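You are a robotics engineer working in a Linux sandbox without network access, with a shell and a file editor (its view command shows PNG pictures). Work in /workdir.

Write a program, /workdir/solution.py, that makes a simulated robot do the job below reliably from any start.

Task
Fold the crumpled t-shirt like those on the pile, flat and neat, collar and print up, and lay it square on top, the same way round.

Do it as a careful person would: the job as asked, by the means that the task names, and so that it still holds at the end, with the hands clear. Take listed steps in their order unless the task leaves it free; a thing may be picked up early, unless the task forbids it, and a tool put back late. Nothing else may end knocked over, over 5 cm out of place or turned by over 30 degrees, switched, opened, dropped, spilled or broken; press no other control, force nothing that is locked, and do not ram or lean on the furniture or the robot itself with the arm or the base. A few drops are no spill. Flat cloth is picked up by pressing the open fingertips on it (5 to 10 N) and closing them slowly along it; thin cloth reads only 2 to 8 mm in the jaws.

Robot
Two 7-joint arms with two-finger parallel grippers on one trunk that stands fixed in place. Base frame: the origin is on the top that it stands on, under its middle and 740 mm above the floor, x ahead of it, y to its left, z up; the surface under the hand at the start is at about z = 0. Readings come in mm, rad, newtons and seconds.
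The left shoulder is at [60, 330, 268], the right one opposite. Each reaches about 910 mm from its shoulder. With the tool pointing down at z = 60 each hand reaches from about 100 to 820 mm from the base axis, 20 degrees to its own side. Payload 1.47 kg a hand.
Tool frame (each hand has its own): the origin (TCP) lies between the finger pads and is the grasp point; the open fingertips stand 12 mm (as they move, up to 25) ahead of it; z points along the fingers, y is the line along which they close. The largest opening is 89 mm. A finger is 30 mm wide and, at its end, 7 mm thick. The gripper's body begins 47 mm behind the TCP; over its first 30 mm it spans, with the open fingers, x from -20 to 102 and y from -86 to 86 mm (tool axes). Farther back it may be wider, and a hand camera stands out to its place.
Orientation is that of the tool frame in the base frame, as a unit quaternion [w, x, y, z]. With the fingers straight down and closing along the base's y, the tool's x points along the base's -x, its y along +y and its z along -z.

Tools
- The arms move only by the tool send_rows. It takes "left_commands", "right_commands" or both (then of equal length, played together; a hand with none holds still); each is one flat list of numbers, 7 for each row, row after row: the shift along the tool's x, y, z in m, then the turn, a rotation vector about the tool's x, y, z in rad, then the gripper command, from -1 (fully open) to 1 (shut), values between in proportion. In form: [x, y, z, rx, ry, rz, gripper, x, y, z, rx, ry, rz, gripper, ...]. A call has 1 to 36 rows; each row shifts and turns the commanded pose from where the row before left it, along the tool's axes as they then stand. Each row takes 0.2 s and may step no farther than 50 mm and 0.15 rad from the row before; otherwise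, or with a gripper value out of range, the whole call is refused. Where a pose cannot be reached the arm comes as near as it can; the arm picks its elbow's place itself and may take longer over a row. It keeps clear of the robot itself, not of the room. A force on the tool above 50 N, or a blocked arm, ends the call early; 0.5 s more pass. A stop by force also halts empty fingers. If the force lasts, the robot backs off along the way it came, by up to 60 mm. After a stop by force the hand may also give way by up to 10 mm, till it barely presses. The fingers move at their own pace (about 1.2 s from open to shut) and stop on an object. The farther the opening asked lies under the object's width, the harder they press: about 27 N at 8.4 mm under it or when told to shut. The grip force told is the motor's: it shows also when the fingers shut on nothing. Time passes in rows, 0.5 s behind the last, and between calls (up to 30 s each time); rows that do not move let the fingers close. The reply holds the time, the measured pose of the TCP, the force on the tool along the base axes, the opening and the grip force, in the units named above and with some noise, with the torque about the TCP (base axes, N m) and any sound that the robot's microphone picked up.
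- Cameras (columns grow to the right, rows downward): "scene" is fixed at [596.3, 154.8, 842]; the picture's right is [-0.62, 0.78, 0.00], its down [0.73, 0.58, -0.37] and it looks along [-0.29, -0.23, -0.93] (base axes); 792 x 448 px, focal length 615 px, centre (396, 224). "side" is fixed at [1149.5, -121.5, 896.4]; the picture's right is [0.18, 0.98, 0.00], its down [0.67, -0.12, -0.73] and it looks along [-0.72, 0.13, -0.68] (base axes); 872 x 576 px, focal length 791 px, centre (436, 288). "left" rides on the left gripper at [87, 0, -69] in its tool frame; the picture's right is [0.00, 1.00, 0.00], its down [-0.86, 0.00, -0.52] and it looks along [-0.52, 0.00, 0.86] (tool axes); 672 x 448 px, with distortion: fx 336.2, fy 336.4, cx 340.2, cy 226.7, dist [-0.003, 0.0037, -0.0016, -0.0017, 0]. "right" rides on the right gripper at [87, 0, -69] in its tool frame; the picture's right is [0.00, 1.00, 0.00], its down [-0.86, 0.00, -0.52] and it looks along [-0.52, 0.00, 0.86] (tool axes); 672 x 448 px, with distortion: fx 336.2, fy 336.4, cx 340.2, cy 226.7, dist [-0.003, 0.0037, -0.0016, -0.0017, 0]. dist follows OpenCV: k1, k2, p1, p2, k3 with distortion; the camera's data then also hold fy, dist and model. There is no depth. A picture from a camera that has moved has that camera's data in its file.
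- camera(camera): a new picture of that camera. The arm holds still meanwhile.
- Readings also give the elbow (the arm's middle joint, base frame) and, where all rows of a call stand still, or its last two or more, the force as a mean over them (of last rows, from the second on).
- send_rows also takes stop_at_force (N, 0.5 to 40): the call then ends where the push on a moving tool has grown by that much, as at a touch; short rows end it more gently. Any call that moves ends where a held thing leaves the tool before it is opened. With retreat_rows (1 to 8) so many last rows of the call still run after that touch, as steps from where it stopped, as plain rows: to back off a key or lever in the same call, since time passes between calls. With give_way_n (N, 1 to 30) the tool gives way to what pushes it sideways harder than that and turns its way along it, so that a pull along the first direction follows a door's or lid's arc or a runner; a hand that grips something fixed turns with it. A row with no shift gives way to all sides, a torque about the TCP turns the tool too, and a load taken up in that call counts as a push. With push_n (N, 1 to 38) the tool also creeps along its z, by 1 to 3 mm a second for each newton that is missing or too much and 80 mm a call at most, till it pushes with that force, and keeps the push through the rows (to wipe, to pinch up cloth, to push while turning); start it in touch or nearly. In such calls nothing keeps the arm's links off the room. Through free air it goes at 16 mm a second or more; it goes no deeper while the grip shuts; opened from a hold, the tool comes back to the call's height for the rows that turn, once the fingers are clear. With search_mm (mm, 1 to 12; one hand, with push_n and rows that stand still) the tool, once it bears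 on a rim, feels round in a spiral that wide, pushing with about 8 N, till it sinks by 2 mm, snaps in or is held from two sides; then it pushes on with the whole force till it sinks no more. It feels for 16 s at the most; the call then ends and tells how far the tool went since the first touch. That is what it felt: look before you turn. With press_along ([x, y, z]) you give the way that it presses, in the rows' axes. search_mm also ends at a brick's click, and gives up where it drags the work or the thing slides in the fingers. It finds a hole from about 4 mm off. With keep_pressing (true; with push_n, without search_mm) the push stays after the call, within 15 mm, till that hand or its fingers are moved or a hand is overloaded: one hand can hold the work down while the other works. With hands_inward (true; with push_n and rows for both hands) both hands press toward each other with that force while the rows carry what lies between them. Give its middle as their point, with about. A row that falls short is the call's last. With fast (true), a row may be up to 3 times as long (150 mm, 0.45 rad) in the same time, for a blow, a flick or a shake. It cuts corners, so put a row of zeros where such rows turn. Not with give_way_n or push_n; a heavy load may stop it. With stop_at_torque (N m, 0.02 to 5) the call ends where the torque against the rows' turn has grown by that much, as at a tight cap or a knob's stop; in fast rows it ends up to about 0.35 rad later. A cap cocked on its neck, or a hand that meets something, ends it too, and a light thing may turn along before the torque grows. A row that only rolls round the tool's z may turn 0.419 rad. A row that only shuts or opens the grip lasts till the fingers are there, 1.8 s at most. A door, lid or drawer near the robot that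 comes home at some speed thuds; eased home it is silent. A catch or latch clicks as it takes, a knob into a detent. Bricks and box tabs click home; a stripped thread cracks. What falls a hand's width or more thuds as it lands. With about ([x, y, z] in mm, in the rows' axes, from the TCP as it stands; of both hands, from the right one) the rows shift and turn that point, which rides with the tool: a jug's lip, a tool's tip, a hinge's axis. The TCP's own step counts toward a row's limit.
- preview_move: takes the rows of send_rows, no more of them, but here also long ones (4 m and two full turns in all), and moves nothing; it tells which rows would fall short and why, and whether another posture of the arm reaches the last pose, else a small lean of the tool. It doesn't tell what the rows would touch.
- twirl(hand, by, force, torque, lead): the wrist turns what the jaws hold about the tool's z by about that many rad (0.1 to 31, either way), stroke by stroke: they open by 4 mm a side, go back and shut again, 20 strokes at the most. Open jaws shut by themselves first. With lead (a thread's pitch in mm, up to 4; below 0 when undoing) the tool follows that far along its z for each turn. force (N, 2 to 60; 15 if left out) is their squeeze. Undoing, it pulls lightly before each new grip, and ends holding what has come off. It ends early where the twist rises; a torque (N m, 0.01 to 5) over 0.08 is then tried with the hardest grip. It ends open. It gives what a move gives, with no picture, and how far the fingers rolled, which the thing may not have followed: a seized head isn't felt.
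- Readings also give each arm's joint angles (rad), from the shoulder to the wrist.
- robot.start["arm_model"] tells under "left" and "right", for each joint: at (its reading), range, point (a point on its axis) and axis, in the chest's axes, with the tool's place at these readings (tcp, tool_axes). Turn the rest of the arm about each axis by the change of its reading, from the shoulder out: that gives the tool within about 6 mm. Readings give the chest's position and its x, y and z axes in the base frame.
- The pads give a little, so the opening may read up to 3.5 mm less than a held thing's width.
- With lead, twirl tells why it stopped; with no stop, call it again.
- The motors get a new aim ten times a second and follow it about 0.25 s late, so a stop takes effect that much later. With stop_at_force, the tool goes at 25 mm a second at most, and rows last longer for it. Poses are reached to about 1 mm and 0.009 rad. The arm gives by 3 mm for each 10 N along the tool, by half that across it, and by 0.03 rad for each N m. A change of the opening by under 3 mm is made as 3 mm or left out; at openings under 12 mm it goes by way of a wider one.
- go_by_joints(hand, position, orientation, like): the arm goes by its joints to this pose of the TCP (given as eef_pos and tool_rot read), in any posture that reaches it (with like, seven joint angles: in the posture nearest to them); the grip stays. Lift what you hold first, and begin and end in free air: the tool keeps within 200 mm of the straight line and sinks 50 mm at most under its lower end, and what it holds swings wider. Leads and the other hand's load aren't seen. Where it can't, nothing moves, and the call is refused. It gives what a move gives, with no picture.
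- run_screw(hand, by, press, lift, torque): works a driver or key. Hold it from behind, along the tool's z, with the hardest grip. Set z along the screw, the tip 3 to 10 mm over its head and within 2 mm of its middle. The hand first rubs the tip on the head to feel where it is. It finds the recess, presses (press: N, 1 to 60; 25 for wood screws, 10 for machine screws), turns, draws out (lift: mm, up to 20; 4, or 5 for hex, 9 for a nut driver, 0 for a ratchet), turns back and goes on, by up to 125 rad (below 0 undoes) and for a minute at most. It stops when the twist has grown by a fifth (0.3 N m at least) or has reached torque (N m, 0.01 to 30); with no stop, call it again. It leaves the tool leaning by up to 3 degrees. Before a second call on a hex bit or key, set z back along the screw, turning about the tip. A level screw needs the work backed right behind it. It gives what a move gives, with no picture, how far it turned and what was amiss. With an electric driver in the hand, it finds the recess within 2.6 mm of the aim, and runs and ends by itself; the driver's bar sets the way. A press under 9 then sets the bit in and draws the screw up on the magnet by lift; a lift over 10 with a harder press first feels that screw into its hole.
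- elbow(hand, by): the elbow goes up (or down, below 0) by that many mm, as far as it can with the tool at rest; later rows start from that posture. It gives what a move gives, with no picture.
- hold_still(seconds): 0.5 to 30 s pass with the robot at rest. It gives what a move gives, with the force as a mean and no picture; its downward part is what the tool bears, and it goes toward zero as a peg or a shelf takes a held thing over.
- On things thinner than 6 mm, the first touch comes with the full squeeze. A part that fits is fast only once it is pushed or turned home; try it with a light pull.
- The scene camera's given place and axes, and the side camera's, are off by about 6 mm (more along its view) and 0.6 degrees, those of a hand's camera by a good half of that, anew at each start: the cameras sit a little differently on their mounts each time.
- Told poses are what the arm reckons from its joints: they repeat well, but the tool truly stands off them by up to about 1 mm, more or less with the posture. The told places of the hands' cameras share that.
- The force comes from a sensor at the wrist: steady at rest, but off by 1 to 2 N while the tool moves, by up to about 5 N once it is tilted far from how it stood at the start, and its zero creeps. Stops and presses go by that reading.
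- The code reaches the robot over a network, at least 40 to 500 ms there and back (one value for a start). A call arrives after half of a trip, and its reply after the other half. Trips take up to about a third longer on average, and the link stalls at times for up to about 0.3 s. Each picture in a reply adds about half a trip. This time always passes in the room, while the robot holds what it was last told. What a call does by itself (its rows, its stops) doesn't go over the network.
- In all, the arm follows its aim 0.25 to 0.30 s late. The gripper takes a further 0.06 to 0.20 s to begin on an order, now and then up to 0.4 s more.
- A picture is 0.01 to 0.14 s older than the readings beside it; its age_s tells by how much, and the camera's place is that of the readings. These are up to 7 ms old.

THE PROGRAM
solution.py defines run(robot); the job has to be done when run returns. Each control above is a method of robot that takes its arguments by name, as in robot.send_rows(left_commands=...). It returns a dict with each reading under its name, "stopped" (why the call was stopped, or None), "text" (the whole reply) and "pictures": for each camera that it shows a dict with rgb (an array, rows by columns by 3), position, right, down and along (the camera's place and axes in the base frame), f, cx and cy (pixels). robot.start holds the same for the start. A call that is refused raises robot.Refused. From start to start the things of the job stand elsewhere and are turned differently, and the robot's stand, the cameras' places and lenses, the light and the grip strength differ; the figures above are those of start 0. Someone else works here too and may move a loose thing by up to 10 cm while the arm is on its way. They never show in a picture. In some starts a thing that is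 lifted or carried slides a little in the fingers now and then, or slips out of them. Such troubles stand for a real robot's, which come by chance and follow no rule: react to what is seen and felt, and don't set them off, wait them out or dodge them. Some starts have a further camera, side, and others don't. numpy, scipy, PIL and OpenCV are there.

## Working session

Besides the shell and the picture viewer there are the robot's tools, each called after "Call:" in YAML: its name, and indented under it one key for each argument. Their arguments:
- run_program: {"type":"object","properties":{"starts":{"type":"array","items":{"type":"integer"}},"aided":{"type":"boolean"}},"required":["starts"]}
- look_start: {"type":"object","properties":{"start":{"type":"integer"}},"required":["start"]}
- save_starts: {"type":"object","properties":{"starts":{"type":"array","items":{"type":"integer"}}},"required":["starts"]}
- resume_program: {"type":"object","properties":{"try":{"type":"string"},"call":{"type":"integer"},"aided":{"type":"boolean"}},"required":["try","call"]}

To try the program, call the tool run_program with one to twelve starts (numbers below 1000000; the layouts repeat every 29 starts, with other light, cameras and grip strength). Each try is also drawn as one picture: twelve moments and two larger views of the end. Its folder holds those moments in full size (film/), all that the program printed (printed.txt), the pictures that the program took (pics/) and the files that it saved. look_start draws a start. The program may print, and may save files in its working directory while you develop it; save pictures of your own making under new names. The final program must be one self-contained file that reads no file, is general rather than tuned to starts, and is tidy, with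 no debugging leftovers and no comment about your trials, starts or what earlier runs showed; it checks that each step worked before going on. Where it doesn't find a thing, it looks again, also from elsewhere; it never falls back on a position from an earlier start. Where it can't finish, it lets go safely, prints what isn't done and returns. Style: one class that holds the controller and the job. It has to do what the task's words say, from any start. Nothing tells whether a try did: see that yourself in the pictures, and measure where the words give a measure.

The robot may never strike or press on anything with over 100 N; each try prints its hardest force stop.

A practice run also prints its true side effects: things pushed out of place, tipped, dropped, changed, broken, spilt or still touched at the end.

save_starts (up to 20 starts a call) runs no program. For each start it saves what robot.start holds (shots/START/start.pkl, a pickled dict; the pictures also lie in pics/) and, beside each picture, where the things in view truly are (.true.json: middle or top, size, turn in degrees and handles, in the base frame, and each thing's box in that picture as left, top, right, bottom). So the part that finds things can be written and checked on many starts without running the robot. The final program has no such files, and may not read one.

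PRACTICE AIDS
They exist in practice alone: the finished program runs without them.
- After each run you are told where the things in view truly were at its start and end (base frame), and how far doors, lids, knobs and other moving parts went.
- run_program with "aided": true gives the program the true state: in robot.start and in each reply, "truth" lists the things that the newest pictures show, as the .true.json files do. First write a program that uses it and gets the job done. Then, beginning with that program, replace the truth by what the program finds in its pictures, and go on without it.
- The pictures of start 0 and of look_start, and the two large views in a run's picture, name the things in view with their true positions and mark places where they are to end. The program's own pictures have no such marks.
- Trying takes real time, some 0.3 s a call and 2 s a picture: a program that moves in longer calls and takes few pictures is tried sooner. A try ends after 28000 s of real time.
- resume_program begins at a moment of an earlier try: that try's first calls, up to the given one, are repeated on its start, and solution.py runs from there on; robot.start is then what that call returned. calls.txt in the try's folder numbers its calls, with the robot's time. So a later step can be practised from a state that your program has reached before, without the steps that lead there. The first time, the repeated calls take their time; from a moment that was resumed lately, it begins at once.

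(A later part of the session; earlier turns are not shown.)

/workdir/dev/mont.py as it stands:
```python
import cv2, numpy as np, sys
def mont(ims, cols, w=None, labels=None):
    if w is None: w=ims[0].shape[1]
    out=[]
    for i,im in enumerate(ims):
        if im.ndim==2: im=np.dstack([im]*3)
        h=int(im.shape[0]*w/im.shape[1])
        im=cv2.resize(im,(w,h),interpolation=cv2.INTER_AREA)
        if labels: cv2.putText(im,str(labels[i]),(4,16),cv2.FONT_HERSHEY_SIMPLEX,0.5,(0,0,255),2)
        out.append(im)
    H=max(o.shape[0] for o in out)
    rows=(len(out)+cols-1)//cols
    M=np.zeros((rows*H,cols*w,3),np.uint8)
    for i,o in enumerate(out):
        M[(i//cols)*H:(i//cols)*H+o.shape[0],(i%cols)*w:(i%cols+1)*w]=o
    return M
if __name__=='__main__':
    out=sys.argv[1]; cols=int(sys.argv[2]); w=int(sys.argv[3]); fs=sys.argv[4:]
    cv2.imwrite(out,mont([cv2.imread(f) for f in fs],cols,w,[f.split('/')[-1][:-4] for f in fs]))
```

```bash
cd /workdir/w; sed -n 420,760p main.py
```

```text
            count = len(radii) - 8 * (h == hand)
            for u, v, depth, radius in zip(*self.project(picture, centres[0, :count]), radii):
                if depth > 1.2 * radius:
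                    cv2.circle(robot, (int(u), int(v)), int(1.3 * radius * picture["f"] / depth), 1, -1)
        clear = (hidden == 0) & (cloth | (robot == 0))
        layers = dict(clear=clear, cloth=2.0 * cloth - 1, orange=(red - blue > 0.12) & cloth, pale=red)
        return dict(picture, **{name: layer.astype(np.float32) for name, layer in layers.items()})

    def view(self, hands=HANDS):
        self.views = [self.study(h, self.call("camera", camera=h)["pictures"][h]) for h in hands]

    def look(self, place, hands=HANDS, z=435.0):
        """Aim the cameras of free hands at a place and take pictures."""
        back = np.arange(100.0, 460.0, 30.0)
        states = {h: np.tile(self.state(h), (len(back), 1)) for h in HANDS}
        for h in hands:
            aim = place + (150j if h == "left" else -150j) * (len(hands) - 1) - flat(self.shoulder[h])
            out = np.clip(abs(aim) - back, 260, 620)
            lean = 31 + np.degrees(np.arctan2(abs(aim) - 100 - out, z + 125))
            states[h] = self.reachable(h, self.upright(h, flat(self.shoulder[h]) + out * unit(azimuth(aim)), z, lean))
            self.grip[h] = OPEN
        k = np.argmax(np.minimum(self.clearance(states["left"], states["right"]), 70))
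        self.move({h: [states[h][k]] for h in hands}, rest=1, slack=200)
        for h in hands:
            if self.wound(h) or norm(self.tip(h) - states[h][k, :3]) > 40:
                self.unwind(h)
                self.move({h: [states[h][k]]}, rest=1, slack=200)
        self.view(hands)

    def sample(self, view, layer, places, z):
        u, v, _ = self.project(view, solid(places, z))
        return ndimage.map_coordinates(view[layer], [v, u], order=1)

    def shade(self, layer, places, z):
        """A layer's value at these places, as a mean over the pictures that show them."""
        weights = [self.sample(view, "clear", places, z) for view in self.views]
        total = sum(w * self.sample(view, layer, places, z) for w, view in zip(weights, self.views))
        return total / np.maximum(sum(weights), 0.5)

    def cloth(self, places, height=6.0, floor=0.0, pile=False):
        """1 where cloth of this height lies, -1 where none does, and 0 where the pictures don't tell.

        The pile has the shirt's colour, so unless pile is set, what is seen against it doesn't count."""
        total, weight = 0.0, 0.0
        for view in self.views:
            value = np.minimum(*(self.sample(view, "cloth", places, floor + z) for z in (0, height)))
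            known = self.sample(view, "clear", places, floor + height / 2)
            if not pile:
                eye = view["position"]
                above = places + (flat(eye) - places) * PILE_TOP / eye[2]
                known *= (np.maximum(self.on_pile(places), self.on_pile(above)) < -12) | (value < 0)
                known *= local(self.brink, places).real < 0
            total, weight = total + value * known, weight + known
        return total / np.maximum(weight, 0.5)

    def edge(self, frame, start, way, guess, band=8.0, **options):
        """How far the cloth reaches from a local place along a local way; where that is hidden, about the guess."""
        line = patch(0, guess + 170, -band, band, 2.0)
        total = np.cumsum(self.cloth(world(frame, start + way * line), **options).mean(1))
        before_gap = np.cumsum(np.maximum.accumulate(total) - total > 4) == 0
        level = line[before_gap & (total > total[before_gap].max() - 0.6), 0].real + 1
        return float(level.mean() if np.ptp(level) < 16 else np.clip(guess, level[0], level[-1]))

    def border(self, frame, start, way, guess, offsets, **options):
        """Fit a line to an edge: its distance from start, the turn that squares the frame with it, its roughness."""
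        ends = [self.edge(frame, start + 1j * way * offset, way, guess, **options) for offset in offsets]
        slope, distance = np.polyfit(offsets, ends, 1)
        return distance, unit(-np.degrees(np.arctan(slope))), np.abs(ends - distance - slope * np.array(offsets)).max()

    def outline(self, near, radius, **options):
        """The places that the largest piece of cloth around here covers."""
        places = near + patch(-radius, radius, -radius, radius, 3.0)
        labels, count = ndimage.label(ndimage.binary_opening(self.cloth(places, **options) > 0.3, np.ones((3, 3))))
        if not count:
            raise RuntimeError("the shirt is not in sight")
        return places[labels == 1 + np.argmax(np.bincount(labels.ravel())[1:])]

    @staticmethod
    def extreme(points, way):
        """The point that lies farthest along way."""
        reach = (points * abs(way) / way).real
        tips = points[reach > reach.max() - 7]
        return tips[np.argmin(abs(tips - tips.mean()))]

    def end(self, points, way):
        """Where to pinch the piece of cloth that reaches farthest along way, and the azimuth from its tip inward."""
        tip = self.extreme(points, way)
        inward = azimuth(points[abs(points - tip) < 45].mean() - tip)
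        return tip + P["inset"] * unit(inward), inward

    def prints(self, near, radius, z):
        """The frames of the prints that are seen around a place, the nearest first."""
        places = near + patch(-radius - 110, radius + 110, -radius - 110, radius + 110, 2.5)
        orange = self.shade("orange", places, z)
        labels, count = ndimage.label(ndimage.binary_dilation(orange > 0.3, iterations=5))
        frames = []
        for label in range(1, count + 1):
            points, weights = places[labels == label], orange[labels == label]
            centre = np.average(points, weights=weights)
            across = unit(azimuth(np.average((points - centre) ** 2, weights=weights)) / 2)
            ends = np.percentile(((points[weights > 0.3] - centre) / across).real, [1, 99])
            text = patch(18, 46, -60, 60, 4.0)
            sides = [self.shade("pale", centre + way * text, z).mean() for way in (1j * across, -1j * across)]
            if ends[1] - ends[0] > 125 and abs(sides[0] - sides[1]) > 0.08 and abs(centre - near) < radius:
                frames.append((centre + across * ends.mean(), 1j * across * np.sign(sides[0] - sides[1])))
        return sorted(frames, key=lambda frame: abs(frame[0] - near))

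    def on_pile(self, places, frame=None):
        """How far these places are inside the pile's outline."""
        inner = local(frame or self.pile, places) - PILE_MIDDLE
        return np.minimum(PILE_LENGTH / 2 - abs(inner.real), PILE_WIDTH / 2 - abs(inner.imag))

    def find_pile(self, near, radius):
        """Find the print that has the outline of a folded shirt around it. Tells whether there was one."""
        inner = PILE_MIDDLE + patch(-150, 130, -115, 115, 10.0)
        outer = PILE_MIDDLE + np.r_[patch(-120, 120, -170, 170, 20.0)[:, [0, -1]].ravel(), patch(-210, -210, -120, 120, 20.0)[0]]
        for frame in self.prints(near, radius, PILE_TOP):
            inside, outside = (self.cloth(world(frame, part), 0, PILE_TOP, True) for part in (inner, outer))
            if (inside < -0.5).mean() < 0.03 and (inside > 0.5).mean() > 0.5 and (outside < -0.5).mean() > 0.25:
                self.pile = frame
                return True
        return False

    def find_brink(self):
        """The table's far edge: the sharpest step from pale to dark beyond the pile's fold edge."""
        line = patch(100, 480, -900, 900, 4.0)[:, ::6]
        best = []
        for way in -self.pile[1] * unit(np.arange(-30, 31)):
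            places = self.pile[0] + way * line
            pale, clear = self.shade("pale", places, 0), self.shade("clear", places, 0) > 0.9
            table = (self.cloth(places, pile=True) < 0) & clear
            step = np.clip(pale[:-4] - pale[4:], -0.2, 0.2) * table[:-4] * table[4:]
            score = ndimage.uniform_filter1d(step.sum(1), 3)
            best.append((score.max(), self.pile[0] + way * line[score.argmax() + 2, 0].real, way))
        score, *self.brink = max(best, key=lambda found: found[0])
        if score < 2:
            raise RuntimeError("the table's edge is not in sight")

    # ------------------------------------------------------------------ choosing where to work

    def trespass(self, places):
        """How far these places are off the free part of the table."""
        posts = [(0j, 45)] + [(flat(self.shoulder[h]), 63) for h in HANDS]
        depth = local(self.brink, places).real
        back = min(local(self.brink, post).real for post, _ in posts) - 60
        aside = np.minimum(abs(np.imag(places)) - 440, 400 - np.real(places))
        return np.max([self.on_pile(places), depth, back - depth, aside] + [r - abs(places - post) for post, r in posts], 0)

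    def crowding(self, places, weight, bay=None):
        """How bad it is for cloth to lie at these places. Far over the table's edge it must never lie."""
        depth = np.maximum(self.trespass(places), self.on_pile(places, bay))
        return weight * (excess(depth + 35) + 0.02 * excess(depth + 130)) + 0.3 * excess(local(self.brink, places).real - 30)

    def effort(self, places, z):
        """How awkward it is for the hands to be at these places; a hand that has none waits in its berth."""
        cost, arms = 0.0, []
        for h in HANDS:
            base = flat(self.shoulder[h])
            place = np.asarray(places.get(h, self.berth(h)))
            arms.append(base + (place - base)[..., None] * np.linspace(0.3, 1, 5))
            if h in places:
                reach = abs(place - base)
                nearest = np.interp(z, (100, 450, 620, 720), (225, 150, 150, 290))
                cost = cost + excess(reach - 690) + excess(nearest - reach) + excess(150 - abs(arms[-1]).min(-1))
                cost = cost + 0.2 * (z < 200) * excess(local(self.brink, place).real + 60) + excess(100 + 0.12 * z - place.real)
                cost = cost + excess(np.minimum(abs(place.imag) - 420, 430 - place.real)) * (z < 200)
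        return cost + excess(210 - abs(arms[0][..., None] - arms[1][..., None, :]).min((-1, -2)))

    def plan(self, cloth, moments, then, bay=None):
        """The cost and the frame of the best site for a drape.

        cloth: (local place, weight) of what is to lie on the free table. moments: (hands' local places, z) on the
        way. then: the hands' local places for the next pinch. bay: where the pile is to stand by then."""
        def cost(frame):
            def at(places):
                return {h: world(frame, place) for h, place in places.items()}
            room = sum(self.crowding(world(frame, place), weight, bay) for place, weight in cloth)
            way = sum(self.effort(at(places), z) for places, z in moments) / len(moments)
            return room + 2 * way + self.effort(at(then), 0) + 0.005 * abs(frame[0] - here)

        here = self.pair()[0]
        origins, ways = patch(60, 780, -420, 420, 30.0), unit(np.arange(0, 360, 10))
        for _ in range(2):
            origins, ways = (grid.ravel() for grid in np.meshgrid(origins, ways))
            costs = cost((origins, ways))
            frame = origins[costs.argmin()], ways[costs.argmin()]
            origins, ways = frame[0] + patch(-30, 30, -30, 30, 6.0), frame[1] * unit(np.arange(-10, 11, 2))
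        return costs.min(), frame

    def nook(self, hand, wish, z, busy=None):
        """The state in which a hand is at ease over the table near the wish, and clear of where the other is busy."""
        places = wish + patch(-300, 300, -300, 300, 15.0).ravel()
        cost = 0.1 * abs(places - wish) + self.crowding(places, 0.1) + 0.3 * excess(local(self.brink, places).real + 90)
        cost += excess(200 - abs((places + flat(self.tip(hand))) / 2 - flat(self.shoulder[hand])))
        if busy is None:
            cost += self.effort({hand: places}, z)
        else:
            cost += self.effort({hand: places, other(hand): busy}, z) + excess(340 - abs(places - busy))
        return self.upright(hand, places[cost.argmin()], z)

    @staticmethod
    def moments(holds, way, path):
        """The hands' local places and heights along a path of (offset along way from the holds, z)."""
        return [({h: place + way * offset for h, place in holds.items()}, z) for offset, z in path]

    @staticmethod
    def drape_path(hang, drag, floor=0.0):
        """The path on which hanging cloth of this length comes to lie straight behind the hands."""
        return [(-hang - drag - 10, floor + hang + 35), (30 - 0.6 * (hang + drag), floor + 0.6 * hang), (-35, floor + 70)]

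    # ------------------------------------------------------------------ draping

    def hoist(self, z, shift=0j):
        middle, angle, span = self.pair()
        self.carry([(middle + shift, angle, span, z, 0j)], slack=60)

    def landing(self, places, floor, back, splay):
        """The heights and the lean with which the hands set their holds down, pointing back along the cloth if they can."""
        leans = back * P["back"] * np.array([1, 0.7, 0.35, 0])
        cost, states, heights = -2 * abs(leans), [], []
        for h, place, aside in zip(HANDS, places, splay):
            z = max(floor, PILE_TOP * (self.on_pile(place) > -40))
            states.append(self.reachable(h, stance(place, z, self.state(h)[3], leans + aside)))
            heights.append(z + P["low"] + self.depth(states[-1], 34))
            cost += 3 * self.strain(h, states[-1]) + heights[-1]
        k = np.argmin(cost + 2 * np.maximum(40 - self.gap(*states), 0))
        return np.array(heights)[:, k], leans[k]

    def drape(self, frame, holds, way, path, span, floor=None, step=40.0, gaze=0.0):
        """Bring the hanging shirt over the start of the path and run along it.

        With a floor, the holds are set down on it. With gaze, the hands end tilted so far back along the cloth."""
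        middle, line = (holds["left"] + holds["right"]) / 2, holds["left"] - holds["right"]
        angle = 90 + wrap(azimuth(frame[1] * line) - 90)
        ways = [(world(frame, middle + way * offset), angle, span, z, 0j) for offset, z in path]
        here, facing, _ = self.pair()
        self.carry([(here + (ways[0][0] - here) * 0.25, facing + (angle - facing) * 0.25, span, path[0][1], 0j), ways[0]], rest=2, slack=60)
        ways[-1] = (*ways[-1][:4], -frame[1] * way * gaze)
        if floor is not None:
            z, lean = self.landing([world(frame, holds[h]) for h in HANDS], floor, -frame[1] * way, self.splay(angle, span))
            ways[-1] = (*ways[-1][:2], (span + abs(line)) / 2, np.maximum(ways[-1][3], z + 20), lean)
            ways.append((world(frame, middle), angle, abs(line), z, lean))
        self.carry(ways[1:], step=step, slack=60)

    # ------------------------------------------------------------------ the job

    def survey(self):
        """Find the pile and the table's edge."""
        for h in HANDS:
            self.unwind(h)
        self.view()
        for elsewhere in (None, 450 + 400j, 650 + 100j, 500 - 350j):
            if elsewhere is not None:
                self.look(elsewhere, z=520)
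            if self.find_pile(450 + 0j, 750):
                self.find_brink()
                places = patch(300, 440, -100, 100, 10.0)
                self.middle = places.flat[np.argmin(self.trespass(places) + 0.3 * abs(places - 400))]
                return
        raise RuntimeError("the pile is not in sight")

    def take_lobe(self):
        """Pinch the lobe that sticks out farthest from the lying shirt, and tell with which hand."""
        places = patch(0, 900, -700, 700, 4.0)
        for elsewhere in (None, 420, 420 - 250j, 420 + 250j):
            if elsewhere is not None:
                self.look(elsewhere)
            inside = ndimage.distance_transform_edt(self.cloth(places, 40) > 0.3)
            if inside.max() > 8:
                break
        else:
            raise RuntimeError("the shirt is not in sight")
        middle = places.flat[inside.argmax()]
        self.look(middle)
        hand, place, ridge = self.lobe(self.outline(middle, 360, height=12))
        self.move({other(hand): [self.waiting(other(hand))]}, slack=80)
        self.pinch({hand: place}, ridge, thickness=20)
        return hand

    def lobe(self, points):
        """The hand, the place and the ridge for the point that is farthest from the cloth's broad parts."""
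        cells = np.round([(points.real - points.real.min()) / 3, (points.imag - points.imag.min()) / 3]).astype(int) + 1
        mask = np.zeros(cells.max(1) + 2, bool)
        mask[tuple(cells)] = True
        inside = 3 * ndimage.distance_transform_edt(ndimage.binary_fill_holes(mask))
        out, nearest = ndimage.distance_transform_edt(inside < min(45, inside.max()), return_indices=True)
        efforts = np.array([self.effort({h: points}, 0) + 15 * (h == "left") for h in HANDS])
        k = np.argmax(3 * out[tuple(cells)] - 0.5 * efforts.min(0) - 0.3 * excess(self.trespass(points) + 15))
        way = flat(cells[:, k] - nearest[:, cells[0, k], cells[1, k]])
        return (HANDS[efforts[:, k].argmin()], *self.end(points[abs(points - points[k]) < 75], way or 1))

    def take_end(self, free, near, way):
        """Pinch the end that trails along way, with the hand that holds the shirt out of the way."""
        holder = other(free)
        for moved in (False, True):
            self.look(near, [free], 370)
            near, ridge = self.end(self.outline(near, 300), way)
            if moved or abs(near - flat(self.tip(holder))) > 230:
                break
            self.move({holder: [self.nook(holder, near - 340 * way, 140, near)]}, slack=200)
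        self.pinch({free: near}, ridge)

    def take_lowest(self, holder):
        """Let the shirt hang from one hand, trail its lowest tip on the table and take that with the other."""
        free = other(holder)
        path = self.moments({holder: 0j}, 1, [(-30, 800), (180, 590), (400, 350)])
        cloth = [(place + side, weight) for place, weight in ((-30, 1), (70, 1), (180, 0.3), (330, 0.05)) for side in (80j, -80j)]
        _, frame = self.plan(cloth, path, {holder: 400, free: 20})
        here = self.state(holder)
        way = [self.upright(holder, world(frame, places[holder]), z) for places, z in path]
        self.move({free: [self.waiting(free)],
                   holder: [stance(flat(here), max(here[2], z), here[3]) for z in (60, 380)] + way[:1]}, rest=3, slack=60)
        self.move({holder: way[1:]}, slack=60)
        self.take_end(free, world(frame, 60), -frame[1])

    def spread(self):
        """Raise both holds, draw them apart and tell how far they go."""
        half = 0.5j * np.clip(norm(self.tip("left") - self.tip("right")) - 20, 250, 560)
        self.move({h: [self.state(h) * [1, 1, 0, 1, 0, 0] + stance(0j, max(self.tip(h)[2], 180), 0),
                       self.upright(h, self.middle + side, 560)] for h, side in zip(HANDS, (half, -half))}, slack=60)
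        return self.stretch(730, 3.0)

    def take_sleeve(self, free, span):
        """Drape the sleeve that hangs below a diagonal hold, and take it with the hand that had the hem's corner."""
        hang = 435 if span > 590 else 540
        path = [(-70, hang + 70), (170, hang - 170)]
        sites = []
        for side in (0.5j, -0.5j):
            holds = {"left": side * span, "right": -side * span}
            tip = 0.4 * holds[free]
            cloth = [(tip + 20 + 50j, 1), (tip + 20 - 50j, 1), (tip - 80, 1), (-tip, 0.05), (-210 + tip, 0.1), (-210 - tip, 0.1)]
            sites.append((*self.plan(cloth, self.moments(holds, -1, path), {free: tip, other(free): -200 - 1.5 * tip}), holds, tip))
        _, frame, holds, tip = min(sites, key=lambda site: site[0])
        self.drape(frame, holds, -1, path, span - 12)
        tip = world(frame, tip)
        self.move({h: [self.nook(h, world(frame, 0.6 * place - 220), 120, None if h == free else tip)]
                   for h, place in holds.items()}, slack=80)
        self.release([free], opening=60)
        self.take_end(free, tip, frame[1])

    def hem_corners(self, frame, reach=420.0):
```

```bash
cd /workdir/w; sed -n 760,1100p main.py
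```

```text
    def hem_corners(self, frame, reach=420.0):
        """The tips of the cloth to either side of a frame that points outward from the hem, as local places."""
        points = local(frame, self.outline(frame[0], reach))
        return [self.extreme(points, 1 + side) for side in (1j, -1j)]

    def flat_hem(self, frame):
        """The frame on the hem that lies straight about here, pointing outward, and its corners in it."""
        left, right = self.hem_corners(frame)
        turn, half = unit(azimuth(left - right) - 90), abs(left - right) / 2
        hem = world(frame, (left + right) / 2), frame[1] * turn
        distance, _, rough = self.border(hem, -70, 1, 70, np.linspace(-150, 150, 7))
        if not SIDE - 35 < half < SIDE + 25 or abs(azimuth(turn)) > 35 or abs(distance - 85) > 25 or rough > 16:
            raise RuntimeError("the hem doesn't lie flat")
        return hem, (1j * half, -1j * half)

    def take_corners(self, hem, corners, order):
        """Pinch the side seams just inside the corners of the hem; order tells which hand takes which."""
        places = {}
        for h, corner, side in zip(order, corners, (1j, -1j)):
            start = corner - P["hem_in"] - 60 * side
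            places[h] = world(hem, start + side * (min(self.edge(hem, start, side, 60), 85) - P["hem_side"]))
        self.pinch(places, azimuth(hem[1]) + 90)

    def take_hem(self, span):
        """Drape the hem of the shirt that hangs from its sleeves, and if it lies flat, take both its corners."""
        path = [(-60, 575), (180, 335)]
        cloth = [(place, weight) for side in (1j, -1j) for place, weight in (
            (10 + SIDE * side, 1), (-30 + SIDE * side, 1), (-90 + SIDE * side, 0.2), (0, 0.5), (-230 + 150 * side, 0.03), (-300, 0.02))]
        sites = []
        for side in (1j, -1j):
            holds = {"left": side * span / 2, "right": -side * span / 2}
            then = {"left": side * 210 - 30, "right": -side * 210 - 30}
            sites.append((*self.plan(cloth, self.moments(holds, -1, path), then), holds))
        _, frame, holds = min(sites, key=lambda site: site[0])
        self.drape(frame, holds, -1, path, span - 12)
        self.move({h: [self.nook(h, world(frame, 0.5 * place - 245), 120)] for h, place in holds.items()}, slack=80)
        self.release(HANDS, opening=60)
        self.look(world(frame, -40))
        self.take_corners(*self.flat_hem(frame), HANDS if holds["left"].imag > 0 else HANDS[::-1])

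    def open_out(self):
        """Go from tip to tip until the hands hold the two corners of the hem.

        Below a sleeve hangs the far corner of the hem, below these two the other sleeve, and below both sleeves the
        hem. How far the hands can be drawn apart tells which two tips they hold."""
        holder = next((h for h in HANDS if self.holds(h)), None) or self.take_lobe()
        self.take_lowest(holder)
        for count in range(4):
            span = self.spread()
            if span < 570:
                holder = other(holder)
            elif span < 655 + 15 * count:
                return self.take_hem(span)
            self.take_sleeve(other(holder), span)
        raise RuntimeError("the sleeves don't come to hand")

    def change_hands(self):
        """Set the corners of the hem down one behind the other, and take each with the other hand."""
        path = [(-250, 690), (-230, 270), (-30, 70)]
        cloth = [(line + side, weight) for line, weight in ((30, 1), (-60, 0.3)) for side in (190j, -190j)] + [(-250, 0.03)]
        sites = []
        for side in (180j, -180j):
            holds = {"left": side, "right": -side}
            sites.append((*self.plan(cloth, self.moments(holds, 1, path + [(0, 20)]), {"left": -side, "right": side}), holds))
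        _, frame, holds = min(sites, key=lambda site: site[0])
        self.drape(frame, holds, 1, path, 360, floor=0)
        self.release(HANDS, 25 * frame[1])
        self.look(frame[0])
        corners = self.hem_corners(frame, 300)
        if max(abs(corner - 20 - side) for corner, side in zip(corners, (195j, -195j))) > 80:
            raise RuntimeError("the corners of the hem don't lie where they were set down")
        self.take_corners(frame, corners, HANDS[::-1] if holds["left"].imag > 0 else HANDS)

    def share(self, frame, ends):
        """Give two local places to the hands, whichever way is easier."""
        return min((dict(zip(HANDS, order)) for order in (ends, ends[::-1])),
                   key=lambda holds: self.effort({h: world(frame, place) for h, place in holds.items()}, 0))

    def lay_out(self):
        """Lay the shirt out from its hem with the print up; the hem's end is let down in pleats."""
        hang, end = COLLAR - HEM - 25, FOLD - 50 - P["run"]
        path = [(end - COLLAR + 5, hang + 35), (end + 25, hang - 200), (end + 125, hang - 295), (end + 230, hang - 400)]
        holds = {"left": end + 215j, "right": end - 215j}
        cloth = [(place, weight) for side in (1j, -1j) for place, weight in (
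            (SHOULDER + 150 * side, 0.02), (50 + 270 * side, 0.02), (20 + 90 * side, 0.3), (FOLD + 80 * side, 0.5),
            (FOLD + SIDE * side, 1), (end + SIDE * side, 0.3))]
        _, frame = self.plan(cloth, self.moments(holds, -1, path + [(0, 30)]), {"left": FOLD + 210j, "right": FOLD - 210j})
        for changed in (False, True):
            span = self.spread()
            if not 360 < span < 510:
                raise RuntimeError("the hands don't hold the hem")
            self.drape(frame, holds, -1, path[:-1], span - 10, gaze=48)
            self.view()
            prints = [found for found in self.prints(frame[0], 190, 6) if abs(found[0] - self.pile[0]) > 60]
            if prints or changed:
                break
            self.change_hands()
        if not prints or abs(azimuth(prints[0][1] / frame[1])) > 25:
            raise RuntimeError("the shirt doesn't come to lie with its print up")
        self.carry([(world(frame, end - offset), self.pair()[1], span - 15, z, 0j) for offset, z in (path[-1], (0, 32))], slack=60)
        self.release(HANDS, opening=50)
        self.shirt = frame

    def find_shirt(self, z):
        """Look for the print where the shirt was laid, and from elsewhere if it isn't there."""
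        for aside in (0, -120):
            self.look(world(self.shirt, 20) + aside)
            self.find_pile(self.pile[0], 130)
            frames = [frame for frame in self.prints(self.shirt[0], 160, z) if abs(frame[0] - self.pile[0]) > 150]
            if frames:
                return frames[0]
        raise RuntimeError("the print is not in sight")

    def halve(self):
        """Pinch both side seams at the fold, and drape the shirt with the hem half under the chest."""
        frame = self.find_shirt(6)
        frame = frame[0], unit(azimuth(frame[1] + self.shirt[1]))
        widths = [min(self.edge(frame, P["halve_a"] - 40 * k, side, SIDE, band=12) + 10 * k for k in (0, 1)) for side in (1j, -1j)]
        if not 400 < sum(widths) < 520:
            raise RuntimeError("the shirt doesn't lie flat")
        ends = self.share(frame, [P["halve_a"] + side * (width - 18) for side, width in zip((1j, -1j), widths)])
        lip = P["halve_w"] / 2
        holds = {h: FOLD + lip + 220j * np.sign(place.imag) for h, place in ends.items()}
        path = self.drape_path(COLLAR - FOLD - lip, 30)
        crease = {"left": SHOULDER - P["tuck_in"] + 1j * CREASE, "right": FOLD + 18 + 1j * CREASE}
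        cloth = [(crease["left"], 1), (40 + 1j * CREASE, 1), (crease["right"], 1), (FOLD + 1j * SIDE, 0.2), (50 + 300j, 0.02),
                 (COLLAR, 0.05), (40, 0.3), (FOLD, 0.3), (FOLD - 1j * CREASE, 0.05), (FOLD - 200j, 0.02), (SHOULDER - 1j * CREASE, 0.02),
                 (50 - 230j, 0.005)]
        _, site = self.plan(cloth, self.moments(holds, -1, path + [(0, 20)]), crease, self.bay())
        self.pinch({h: world(frame, place) for h, place in ends.items()}, azimuth(frame[1]) + 90,
                   {h: world(site, place) for h, place in holds.items()}, opening=P["halve_w"])
        self.hoist(200)
        self.drape(site, holds, -1, path, self.stretch(510, P["halve_pull"]) - 5, floor=0)
        self.release(HANDS, -25 * site[1])
        self.shirt = site

    def bay(self):
        """Where the pile has to stand for the right hand to reach across it: as little toward that hand as will do."""
        shifts = 1j * np.arange(0.0, 400.0, 5.0)
        farthest = complex(FOLD + 18, P["centre"] - CREASE - 10 - P["over"])
        reach = abs(world(self.pile, shifts + farthest) - flat(self.shoulder["right"]))
        return world(self.pile, shifts[np.argmax(reach < P["reach"])]), self.pile[1]

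    def beside(self, frame, side, gap):
        """The state in which the left hand stands on the table this far from a side of the pile."""
        out = frame[1] * side
        place = world(frame, PILE_MIDDLE + side * (PILE_WIDTH / 2 + 18 + gap))
        state = self.reachable("left", stance(place, 10, azimuth(out)))
        lean, z = flat(state[0, 4:]), self.depth(state, self.grip["left"])[0] + (5 if self.grip["left"] < OPEN else -5)
        return stance(place + 0.5 * out * max((lean / out).real, 0), z, azimuth(out), lean)

    def shove(self, goal):
        """Slide the pile sideways toward this frame with the left hand's fingertips.

        Both tips have to meet the lowest shirt. Open, they keep the pile from turning; a hand that has to lean
        holds them together instead, and goes only a part of the way."""
        side = -1j * np.sign(local(self.pile, goal[0]).imag)
        self.grip["left"] = OPEN
        lean = norm(self.beside(self.pile, side, 25)[4:])
        if lean > 5:
            self.grip["left"], way = 16, goal[0] - self.pile[0]
            goal = self.pile[0] + way * min(1, (40 + 4.5 * lean) / abs(way)), goal[1]
        start, end, clear = self.beside(self.pile, side, 25), self.beside(goal, side, 0), self.beside(goal, side, 25)
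        self.move({"right": [self.waiting("right")]}, slack=80)
        self.move({"left": [start + stance(0j, rise, 0) for rise in (160, 62)]}, slack=40)
        self.move({"left": [start]}, stop_at_force=8)
        if self.tip("left")[2] > start[2] + 7:
            raise RuntimeError("the fingers don't get down beside the pile")
        self.move({"left": [end]}, step=25)
        self.pile = goal
        self.move({"left": [clear, clear + stance(0j, 130, 0)]}, slack=40)

    def draw_pile(self):
        """Slide the pile as far toward the right hand as that needs to reach across it."""
        for _ in range(4):
            self.look(world(self.pile, PILE_MIDDLE), ["left"])
            if not self.find_pile(self.pile[0], 160):
                self.survey()
            if abs(self.bay()[0] - self.pile[0]) < 16:
                return
            self.home = self.home or self.pile
            self.shove(self.bay())
        raise RuntimeError("the pile doesn't come within reach")

    def return_pile(self):
        """Slide the pile back to where it stood."""
        if self.home:
            self.shove(self.home)
            self.home = None

    def squared(self, frame):
        """The print's frame squared with the fold edge, and where that edge lies in it."""
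        distance, turn, _ = self.border(frame, 0j, -1, -FOLD, np.linspace(-170, 130, 9), height=10)
        if abs(azimuth(turn)) > 12 or abs(distance + FOLD) > 35:
            raise RuntimeError("the fold doesn't lie square under the print")
        return (frame[0], frame[1] * turn), -distance

    def tuck(self):
        """Hang the halved shirt from one crease, lay its other side on the pile first and the rest back over that."""
        frame, fold = self.squared(self.find_shirt(10))
        lip = P["tuck_w"] / 2 - 3
        hang, turn_z = SLEEVE + P["tuck_b"] - lip, P["turn_z"]
        far = lip - 2 * CREASE - 4
        path = [(offset, z + PILE_TOP) for offset, z in (
            (far + hang - turn_z + 25, hang + 35), (far + 85 - P["over"], turn_z + 95), (far - P["over"], turn_z + 20),
            (far + 25 - P["over"], turn_z), (far + 45, turn_z - 35), (-35, 70))]
        shoulder = min(self.edge(frame, 1j * CREASE, 1, SHOULDER, height=10), SHOULDER + 10, 2 * fold - HEM + 5)
        ends = {"left": complex(shoulder - P["tuck_in"], P["tuck_b"]), "right": complex(fold + 18, P["tuck_b"])}
        holds = {h: end - 1j * (lip + 4) for h, end in ends.items()}
        site = world(self.pile, complex(PILE_MIDDLE - (fold + COLLAR - 12) / 2, P["centre"])), self.pile[1]
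        self.pinch({h: world(frame, end) for h, end in ends.items()}, azimuth(frame[1]),
                   {h: world(site, place) for h, place in holds.items()}, opening=P["tuck_w"], force=P["tuck_f"], thickness=12)
        self.hoist(200, -70j * frame[1])
        span = self.stretch(abs(ends["left"] - ends["right"]) * 1.1, P["tuck_pull"]) - 4
        self.drape(site, holds, 1j, path, span, floor=PILE_TOP + 8, step=30)
        self.release(HANDS, 1j * P["sweep"] * site[1])

    def inspect(self):
        self.look(world(self.pile, PILE_MIDDLE))

    def recover(self):
        """Get both arms free and into a good posture; one hand may keep its hold."""
        held = [h for h in HANDS if self.holds(h)][:1]
        free = [h for h in HANDS if h not in held]
        steps = [lambda: self.fingers(free, [60]),
                 lambda: self.move({h: [self.state(h) + stance(side, max(200 - self.tip(h)[2], 0), 0)] for h, side in zip(HANDS, (50j, -50j))}),
                 lambda: self.move({h: [self.waiting(h)] for h in free}),
                 lambda: [self.unwind(h) for h in HANDS if self.wound(h)],
                 lambda: held or self.look(self.middle)]
        for step in steps:
            try:
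                step()
            except RuntimeError as trouble:
                print("While getting clear:", trouble)

    def work(self):
        self.survey()
        while self.now["clock"] < PATIENCE:
            try:
                for step in (self.draw_pile, self.open_out, self.lay_out, self.halve, self.draw_pile, self.tuck, self.inspect,
                             self.return_pile)[1 - P["early"]:]:
                    step()
                return
            except RuntimeError as trouble:
                print("Starting over:", trouble)
                self.recover()


def run(robot):
    ShirtFolder(robot).work()
```

```bash
cd /workdir/w; cat dev.py var.py build.sh mk.sh kin_test.py sites.py
```

```text
# ======================= development wrapper =======================
import time, traceback, functools, os
MOCK = "MOCK" in os.environ


def R(x):
    if isinstance(x, dict): return {k[0] if k in HANDS else k: R(v) for k, v in x.items()}
    if isinstance(x, (list, tuple)): return [R(v) for v in x]
    if isinstance(x, np.ndarray): return R(x.tolist())
    if isinstance(x, complex): return f"{azimuth(x):.1f}deg" if abs(abs(x) - 1) < 1e-6 else (round(x.real), round(x.imag))
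    if isinstance(x, float): return round(float(x), 1)
    return x


class Dev(ShirtFolder):
    def __init__(self, robot):
        super().__init__(robot)
        self.file, self.t0, self.calls, self.stage, self.top = open("log.txt", "a"), time.time(), 0, "", None
        self.has_side = "side" in robot.start["pictures"] or getattr(robot, "has_side", False)

    def log(self, *a):
        print(f"[{self.calls}] t={self.now['clock']:.0f} w={time.time()-self.t0:.0f}", *a, file=self.file, flush=True)

    def call(self, name, **kw):
        if self.now["clock"] > P.get("limit", 1e9): raise TimeoutError("dev limit")
        try:
            reply = super().call(name, **kw)
        finally:
            self.calls += 1
        if name != "camera":
            self.log("    ", name[:4], (reply["stopped"] or "")[:70], *[f"|{h[0]} {np.round(self.state(h)).astype(int).tolist()} w={self.width(h)} F={reply[h+'_ft_force']} q={np.round(reply[h+'_joint angles'],1).tolist()}" for h in HANDS])
            for line in reply.get("text", "").split("\n"):
                if any(k in line for k in ("reach", "sound", "short", "slip")): self.log("    !", line[:300])
        for t in reply.get("truth", []):
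            if "folded" in t["name"] and name == "camera" and self.stage in ("draw_pile", "return_pile", "inspect", "test"):
                self.log("   pile", {k: v for k, v in t.items() if k not in ("box",)})
            if "work" in t["name"] and name == "camera":
                self.log("   truth", np.round(t["own_corners"]).astype(int).tolist(), np.round(t["neck"]).astype(int).tolist(), {k: v for k, v in t.items() if k not in ("own_corners", "neck", "name", "box")})
        return reply

    def snap(self, tag):
        if self.has_side and not MOCK and P.get("snaps", True):
            try: self.call("camera", camera="side"); self.log("SIDE", self.stage, tag)
            except RuntimeError: self.has_side = False

    def view(self, hands=HANDS):
        super().view(hands)
        G = patch(-50, 1000, -650, 750, 2.0)[::-1, ::-1]
        top, best = np.zeros(G.shape + (3,), np.float32), np.full(G.shape, 1e9)
        z = {"draw_pile": 40, "test": 40, "inspect": 55}.get(self.stage, 6)
        for h, v in zip(hands, self.views):
            u, w, _ = self.project(v, solid(G, z)); u, w = u.astype("f"), w.astype("f")
            rgb = cv2.remap(v["rgb"].astype("f") / self.white[h], u, w, cv2.INTER_LINEAR)
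            d = abs(G - flat(v["position"])) + 1e4 * (cv2.remap(v["clear"], u, w, cv2.INTER_NEAREST) < 0.5) + 1e5 * (rgb.max(2) == 0)
            rgb[d > 1e4] *= 0.6
            top[d < best], best = rgb[d < best], np.minimum(d, best)
        self.top = np.clip(np.maximum(top[..., ::-1], 0) ** 0.8 * 235, 0, 255).astype(np.uint8).copy()
        self.name = f"v{self.calls:03d}_{self.stage}.jpg"
        if self.pile: self.line(world(self.pile, PILE_MIDDLE + np.array([180 + 140j, 180 - 140j, -180 - 140j, -180 + 140j, 180 + 140j])), (0, 200, 0))
        if self.brink: self.line(world(self.brink, np.array([-1500j, 1500j])), (0, 200, 200))
        self.mark([])

    @staticmethod
    def px(p): return int(round((750 - p.imag) / 2)), int(round((1000 - p.real) / 2))

    def line(self, pts, colour):
        for a, b in zip(pts[:-1], pts[1:]): cv2.line(self.top, self.px(a), self.px(b), colour, 1)

    def mark(self, points, colour=(0, 0, 255)):
        if self.top is not None:
            for p in points: cv2.circle(self.top, self.px(p), 2, colour, -1)
            cv2.imwrite(self.name, self.top, [cv2.IMWRITE_JPEG_QUALITY, 92])

    def pinch(self, places, *a, **k):
        self.log("PINCH", R(places), R(a), R(k)); self.mark(places.values())
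        super().pinch(places, *a, **k)
        if MOCK: self.log("   HELD", {h: np.round(self.robot.cloth.uv[p[0]]).astype(int).tolist() for h, p in self.robot.cloth.pins.items()})

    def move(self, paths, *a, **k):
        t = self.tracks(paths, 47.0); gap = self.gap(*np.broadcast_arrays(*(t.get(h, self.state(h)[None]) for h in HANDS))).min()
        if gap < 20: self.log("GAP", round(gap))
        super().move(paths, *a, **k)

    def squared(self, frame, *a):
        try: result = super().squared(frame, *a)
        except RuntimeError as e:
            self.log("IGNORED", e); result = frame, FOLD
        self.log("   SQUARED", R(result))
        return result

    def carry(self, ways, **k):
        super().carry(ways, **k)
        if k.get("rest"): self.snap("hang")

    def release(self, hands, *a, **k):
        if self.stage in ("tuck", "stack"): self.snap("laid")
        super().release(hands, *a, **k)


def traced(name):
    def method(self, *a, **k):
        result = getattr(super(Dev, self), name)(*a, **k)
        self.log("  ", name.upper(), R(result))
        return result
    setattr(Dev, name, method)


def staged(name):
    def method(self, *a, **k):
        outer, self.stage = self.stage, name; self.log("=====", name)
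        if MOCK: self.robot.single = name not in ("tuck", "stack")
        try:
            result = getattr(ShirtFolder, name)(self, *a, **k)
        except RuntimeError as e:
            self.log("FAILED", e); self.snap("failed")
            raise
        if name == "change_hands": self.stage = outer
        if name in ("draw_pile", "return_pile"): self.snap("end")
        if name == "inspect": self.snap("end")
        return result
    setattr(Dev, name, method)


for _n in ("prints", "border", "end", "stretch", "find_pile", "hem_corners", "lobe", "nook", "bay"): traced(_n)
for _n in ("survey", "take_lobe", "take_lowest", "take_sleeve", "take_hem", "change_hands", "lay_out", "halve", "tuck", "draw_pile", "return_pile", "inspect", "recover"): staged(_n)
_plan = ShirtFolder.plan
def _logged_plan(self, *a):
    r = _plan(self, *a); self.log("   PLAN", R(r))
    import pickle
    self.__dict__.setdefault("plans", []).append((self.stage, a[3] if len(a) > 3 else self.pile, self.brink, *a[:2], [a[2]], r)); pickle.dump(self.plans, open("plans.pkl", "wb"))
    return r
Dev.plan = _logged_plan


def run(robot):
    x = Dev(robot)
    key = round(robot.start["pictures"]["scene"]["position"][0]) if "scene" in robot.start["pictures"] else 0
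    P.update(VARIANTS.get(key, {}))
    x.log("variant", key, P)
    print("variant", VARIANTS.get(key, {}))
    try:
        MAIN(x)
    except Exception:
        x.log(traceback.format_exc()); print(traceback.format_exc())
    print("clock", x.now["clock"], "stage", x.stage)

KEY = {0: 596, 1: 342, 2: 458, 3: 722, 4: 419, 5: 586, 6: 533, 7: 372, 8: 610, 9: 188, 10: 456, 11: 441, 12: 319, 13: 218, 14: 593, 16: 520, 17: 663, 18: 165, 19: 469,
       20: 470, 21: 573, 22: 616, 23: 557, 24: 414, 25: 647, 26: 623, 27: 608, 28: 532, 29: 558, 42: 549, 46: 556, 52: 590, 58: 655, 81: 572}
VARIANTS = {}
def vary(starts, **k):
    for n in starts: VARIANTS.setdefault(KEY[n], {}).update(k)
P["limit"] = 340
PATIENCE = 110
MAIN = lambda x: x.work()

vary([7, 10, 12, 5], early=1)
vary([14, 23, 2], over=10)
vary([17, 27], over=0)
#!/bin/bash
cd /workdir/w; python3 - <<'P'
m=open('main.py').read(); m=m[:m.rindex('def run(robot)')]
open('../solution.py','w').write(m+open('dev.py').read()+open('var.py').read())
P
#!/bin/bash
cd /workdir/w; ./build.sh
echo "$@" | tr ' ' '\n' | OMP_NUM_THREADS=1 OPENBLAS_NUM_THREADS=1 xargs -P 2 -I{} sh -c 'python3 mock.py ../solution.py {} 2>&1 | grep -v "^variant" | tr "\n" " " | cut -c1-700; echo'
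"""kinematics only: lay_out .. stack on all layouts"""
import sys,os,numpy as np
src=open('mock.py').read(); exec(src[:src.index("if __name__")] if "if __name__" in src else src)
Cloth.step=lambda *a:None
Robot.render=lambda s,c:{}
exec(open('main.py').read())
for kv in os.environ.get('PV','').split(): k,v=kv.split('='); P[k]=float(v)
class K(ShirtFolder):
    stage='';
    def holds(s,h): return s.grip[h]==0
    def view(s,*a): pass
    def find_pile(s,*a): return True
    def find_shirt(s,z): s.look(world(s.shirt,20)); return s.shirt
    def prints(s,near,*a): return [(near,s.last[1])]
    def plan(s,*a):
        c,s.last=super().plan(*a); s.costs.setdefault(s.stage,[]).append(round(c)); return c,s.last
    def squared(s,f,*a): return f,-140.
    def border(s,f,st,w,g,*a,**k): return g,1,0
    def edge(s,f,st,w,g,*a,**k): return g if g!=COLLAR else 210
    def stretch(s,limit,pull):
        span={'lay_out':440,'halve':475}.get(s.stage,limit/1.04); m,a,_=s.pair(); s.carry([(m,a,span,s.tip('left')[2],0j)],slack=80); return span
    def move(s,paths,*a,**k):
        t=s.tracks(paths,47.0); B=np.broadcast_arrays(*(t.get(h,s.state(h)[None]) for h in HANDS)); G=s.gap(*B); g=G.min()
        if g<15: print(n_,'  LOW',s.stage,sys._getframe(1).f_code.co_name,sys._getframe(2).f_code.co_name,round(g),G.argmin(),'/',len(G),[np.round(b[G.argmin()]).astype(int).tolist() for b in B])
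        s.gaps[s.stage]=min(s.gaps.get(s.stage,999),round(g)); n=len(s.robot.short)
        try: super().move(paths,*a,**k)
        finally:
            if len(s.robot.short)>n: s.shorts.append((s.stage,s.robot.short[n][:40].strip(),[np.round(s.state(h)).astype(int).tolist() for h in HANDS]))
    def hoist(s,*a):
        s.took=[np.round(s.state(h)).astype(int).tolist()[3:] for h in HANDS],round(s.pair()[1]); super().hoist(*a)
    def release(s,hands,*a,**k):
        if s.stage=='tuck': s.landed=[np.round(s.state(h)).astype(int).tolist() for h in HANDS]
        super().release(hands,*a,**k)
for n in map(int,sys.argv[1:]):
    n_=n; r=Robot(n); x=K(r); L=r.L; x.gaps={}; x.shorts=[]; x.costs={}; x.landed=None
    d=unit(L['yaw']+90); x.pile=(complex(*L['pile'])-41*d,d); v=complex(*r.v); x.brink=(v*L['edge'],v)
    pl=patch(300,440,-100,100,10.0); x.middle=pl.flat[np.argmin(x.trespass(pl)+0.3*abs(pl-400))]
    for h in HANDS: x.unwind(h)
    err=''
    try:
        for st in ('draw_pile','lay_out','halve','draw_pile','tuck','return_pile')[1-int(P['early']):]: x.stage=st; x.grip=dict.fromkeys(HANDS,0) if st=='lay_out' else x.grip; getattr(x,st)()
    except RuntimeError as e: err=f'FAILED {st} {e}'
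    print(n,'gaps',list(x.gaps.values()),'cost',[min(c) for c in x.costs.values()],getattr(x,'took',0),x.landed,err,x.shorts[:3],flush=True)
"""draw the planned sites of lay_out and halve"""
import sys,os,numpy as np,cv2
src=open('kin_test.py').read(); exec(src[:src.index("for n in map")])
sys.path.insert(0,'/workdir/dev')
from mont import mont
class Stop(Exception): pass
class K2(K):
    def move(s,*a,**k): pass
    def carry(s,*a,**k): pass
    def look(s,*a,**k): pass
    def fingers(s,*a,**k): pass
    def pinch(s,*a,**k): pass
    def release(s,*a,**k): pass
    def drape(s,*a,**k): pass
    def spread(s): return 420
    def stretch(s,*a): return 470
px=lambda p:(int(round((750-p.imag)/2.5)),int(round((900-p.real)/2.5)))
ims=[];labs=[]
for n in map(int,sys.argv[1:]):
    n_=n; r=Robot(n); x=K2(r); L=r.L; x.gaps={}; x.shorts=[]; x.costs={}
    d=unit(L['yaw']+90); x.pile=(complex(*L['pile'])-41*d,d); v=complex(*r.v); x.brink=(v*L['edge'],v)
    im=np.full((420,520,3),255,np.uint8)
    def line(P,c,w=1):
        for a,b in zip(P[:-1],P[1:]): cv2.line(im,px(a),px(b),c,w)
    box=40+np.array([180+140j,180-140j,-180-140j,-180+140j,180+140j])
    line(world(x.pile,box),(0,160,0)); line(world(x.bay(),box),(0,160,0),2); line(world(x.brink,np.array([-1500j,1500j])),(0,160,160))
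    for p,rr in ((0j,45),(60+330j,63),(60-330j,63)): cv2.circle(im,px(p),int(rr/2.5),(0,0,0),1)
    for st,a in (('lay_out',-295),('halve',-135)):
        x.stage=st; getattr(x,st)()
        o=np.array([a+230j,-20+230j,-30+320j,90+350j,175+200j,225+70j]); o=np.r_[o,o[::-1].conj(),o[:1]]
        line(world(x.last,o),(200,200,200) if st=='lay_out' else (200,60,0),1); 
    line(world(x.last,np.array([-90j,90j])),(0,120,255),2)
    for p in (165+133j,-117+133j): cv2.circle(im,px(world(x.last,p)),4,(0,0,255),-1)
    dep=local(x.brink,x.last[0]).real
    ims.append(im); labs.append(f"{n} {[min(c) for c in x.costs.values()]} print {dep:.0f} sh {x.on_pile(world(x.last,165+133j),x.bay()):.0f}")
    print(labs[-1],np.round(x.last[0]),round(azimuth(x.last[1])))
cv2.imwrite('/tmp/a.png',mont(ims,4,480,labs))
```

```bash
cd /workdir; cat /tmp/insp.py; cat dev/replay.py; ls; grep -h "FAILED" */01[5-9]_start*/log.txt */020_start*/log.txt 2>/dev/null | sed 's/.*FAILED//' | sort | uniq -c; cat /tmp/h.py
```

```text
import sys,glob,cv2,numpy as np,re
sys.path.insert(0,'/workdir/dev')
from mont import mont
ims=[];labs=[]
for s in sys.argv[2:]:
    d=f'/workdir/runs/{sys.argv[1]}_start{s}'
    fs=sorted(glob.glob(d+'/pics/*_left.png'))
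    im=cv2.imread(fs[-1]); im=np.clip((im/255.)**0.7*255,0,255).astype('uint8'); ims.append(im); labs.append(s)
cv2.imwrite('/tmp/b.png',mont(ims,4,490,labs))
import sys,glob,re,json,pickle,cv2,numpy as np
sys.path.insert(0,'/workdir/w'); import main as M
from main import *
class Rb: pass
def views_of(d):
    """list of (call number, stage, [pictures]) for the program's views"""
    vs=sorted(glob.glob(d+'/v*.jpg')); calls=[l for l in open(d+'/calls.txt')]
    pics=sorted(glob.glob(d+'/pics/*_left.png')+glob.glob(d+'/pics/*_right.png'))[2:]
    groups=[]
    for f in pics:
        n=int(f.split('/')[-1][:3])
        if groups and groups[-1][-1][0]==n-1 and f.endswith('right.png') and groups[-1][-1][1].endswith('left.png'): groups[-1].append((n,f))
        else: groups.append([(n,f)])
    assert len(groups)==len(vs),(d,len(groups),len(vs))
    return [(int(v.split('/')[-1][1:4]),v.split('/')[-1][5:-4],[f for _,f in g]) for v,g in zip(vs,groups)]
def folder(pile=None,brink=None):
    x=ShirtFolder.__new__(ShirtFolder); x.white={}; x.pile=pile; x.brink=brink; x.now={h+'_elbow':[0,0,0] for h in HANDS}
    x.state=lambda h:np.zeros(6); x.body=lambda *a:(np.full((1,23,3),5000.),np.ones(23))
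    return x
def load(x,fs):
    x.views=[]
    for f in fs:
        p=json.load(open(f[:-4]+'.json')); p['rgb']=cv2.imread(f)[...,::-1]; x.views.append(x.study('left' if 'left' in f else 'right',p))
dev
pics
runs
shots
solution.py
start0
w
      9  a hand fell short of its goal
      2  a move was stopped: stopped in row 1 (left hand): the arm was blocked (arm near the other arm); the commanded pose is now the measured one
      2  a move was stopped: stopped in row 14 (left hand): the force on the tool passed its limit at 50 N (the readings are from after the stop); the commanded pose is now the measured one
      2  a move was stopped: stopped in row 19 (left hand): the force on the tool passed its limit at 50 N (the readings are from after the stop); the commanded pose is now the measured one
      1  a move was stopped: stopped in row 2 (left hand): the arm was blocked; the commanded pose is now the measured one
      2  a move was stopped: stopped in row 3 (left hand): the arm was blocked (arm near the other arm); the commanded pose is now the measured one
      2  a move was stopped: stopped in row 3 (left hand): the force on the tool passed its limit at 50 N (the readings are from after the stop); the commanded pose is now the measured one
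      1  a move was stopped: stopped in row 4 (left hand): the held thing left the tool; the commanded pose is now the measured one
      1  a pinch stays empty
      1  go_by_joints was refused: it found no way there; nothing moved
      4  the cloth left the left hand
      1  the cloth left the right hand
      2  the hands don't hold the hem
     15  the hem doesn't lie flat
      4  the shirt doesn't come to lie with its print up
      1  the shirt doesn't lie flat
import glob,re,json,sys,numpy as np
N=['H0','H1','S2','S3','N']
for f in sorted(glob.glob(f'runs/{sys.argv[1]}_*/log.txt'),key=lambda f:int(f.split('start')[1].split('/')[0])):
    if len(sys.argv)>2 and f.split('start')[1].split('/')[0] not in sys.argv[2:]: continue
    L=open(f).read().split('\n'); print(f); tips={}; w={}; T=None; stage=''
    for i,l in enumerate(L):
        m=re.findall(r'\|(\w) \[(-?\d+), (-?\d+), (-?\d+).*?\] w=([\d.]+)',l)
        for h,x,y,z,ww in m: tips[h]=np.array([int(x),int(y),int(z)]); w[h]=float(ww)
        if ' truth ' in l:
            c=json.loads(l[l.index('[['):l.index(']]')+2]); n=json.loads(l[l.index(']]')+3:l.index('{')]); T=np.array(c+[n])
        def near(p,flat=False):
            d=np.linalg.norm((T-p)[:,:2 if flat else 3],axis=1); k=np.argsort(d); return f'{N[k[0]]}:{d[k[0]]:.0f}/{N[k[1]]}:{d[k[1]]:.0f}'
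        head=l.split(' w=')[0]
        if '=====' in l: stage=l.split()[-1]
        if 'PINCH' in l and stage not in ('halve','tuck','stack'):
            print('  ',head,'pinch',*[f"{h} {x},{y} {near(np.array([int(x),int(y),0]))}" for h,x,y in re.findall(r"'(\w)': \((-?\d+), (-?\d+)\)",l.split('}')[0])])
        if 'SIDE' in l and 'hang' in l and stage not in ('halve','tuck','stack'): print('  ',head,'  HANG',*[f'{h} {near(tips[h])} w={w[h]}' for h in 'lr'],'span %.0f'%np.linalg.norm(tips['l']-tips['r']),'z',*T[:,2])
        if 'FAILED' in l and 'FAILED' not in ''.join(L[i-3:i]) or '====' in l and 'lay_out' not in l and 'survey' not in l: print('  ',l[:110])
        if 'PRINTS' in l and stage in ('lay_out','change_hands'): print('  ',head,l[l.index('PRINTS'):][:100])
```

```bash
cd /workdir/w; PV="over=12" python3 sites.py 1 20 12 7 10 19 22 11 6 9 17 18
```

```text
1 [237, 159] print -146 sh -29 (312+24j) 40
20 [323, 153] print -148 sh -4 (276-72j) 22
12 [54, 76] print -156 sh -27 (294-48j) 20
7 [105, 68] print -158 sh -29 (300-36j) 20
10 [73, 35] print -174 sh -30 (300-90j) 18
19 [126, 40] print -174 sh -21 (300-84j) 20
22 [39, 25] print -181 sh -31 (306-72j) 20
11 [19, 21] print -185 sh -28 (312-60j) 18
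6 [53, 13] print -195 sh -43 (312-48j) 20
9 [12, 7] print -207 sh -51 (318-162j) 16
17 [8, 4] print -338 sh -86 (408-234j) 34
18 [21, 2] print -434 sh -244 (342-12j) 34
```

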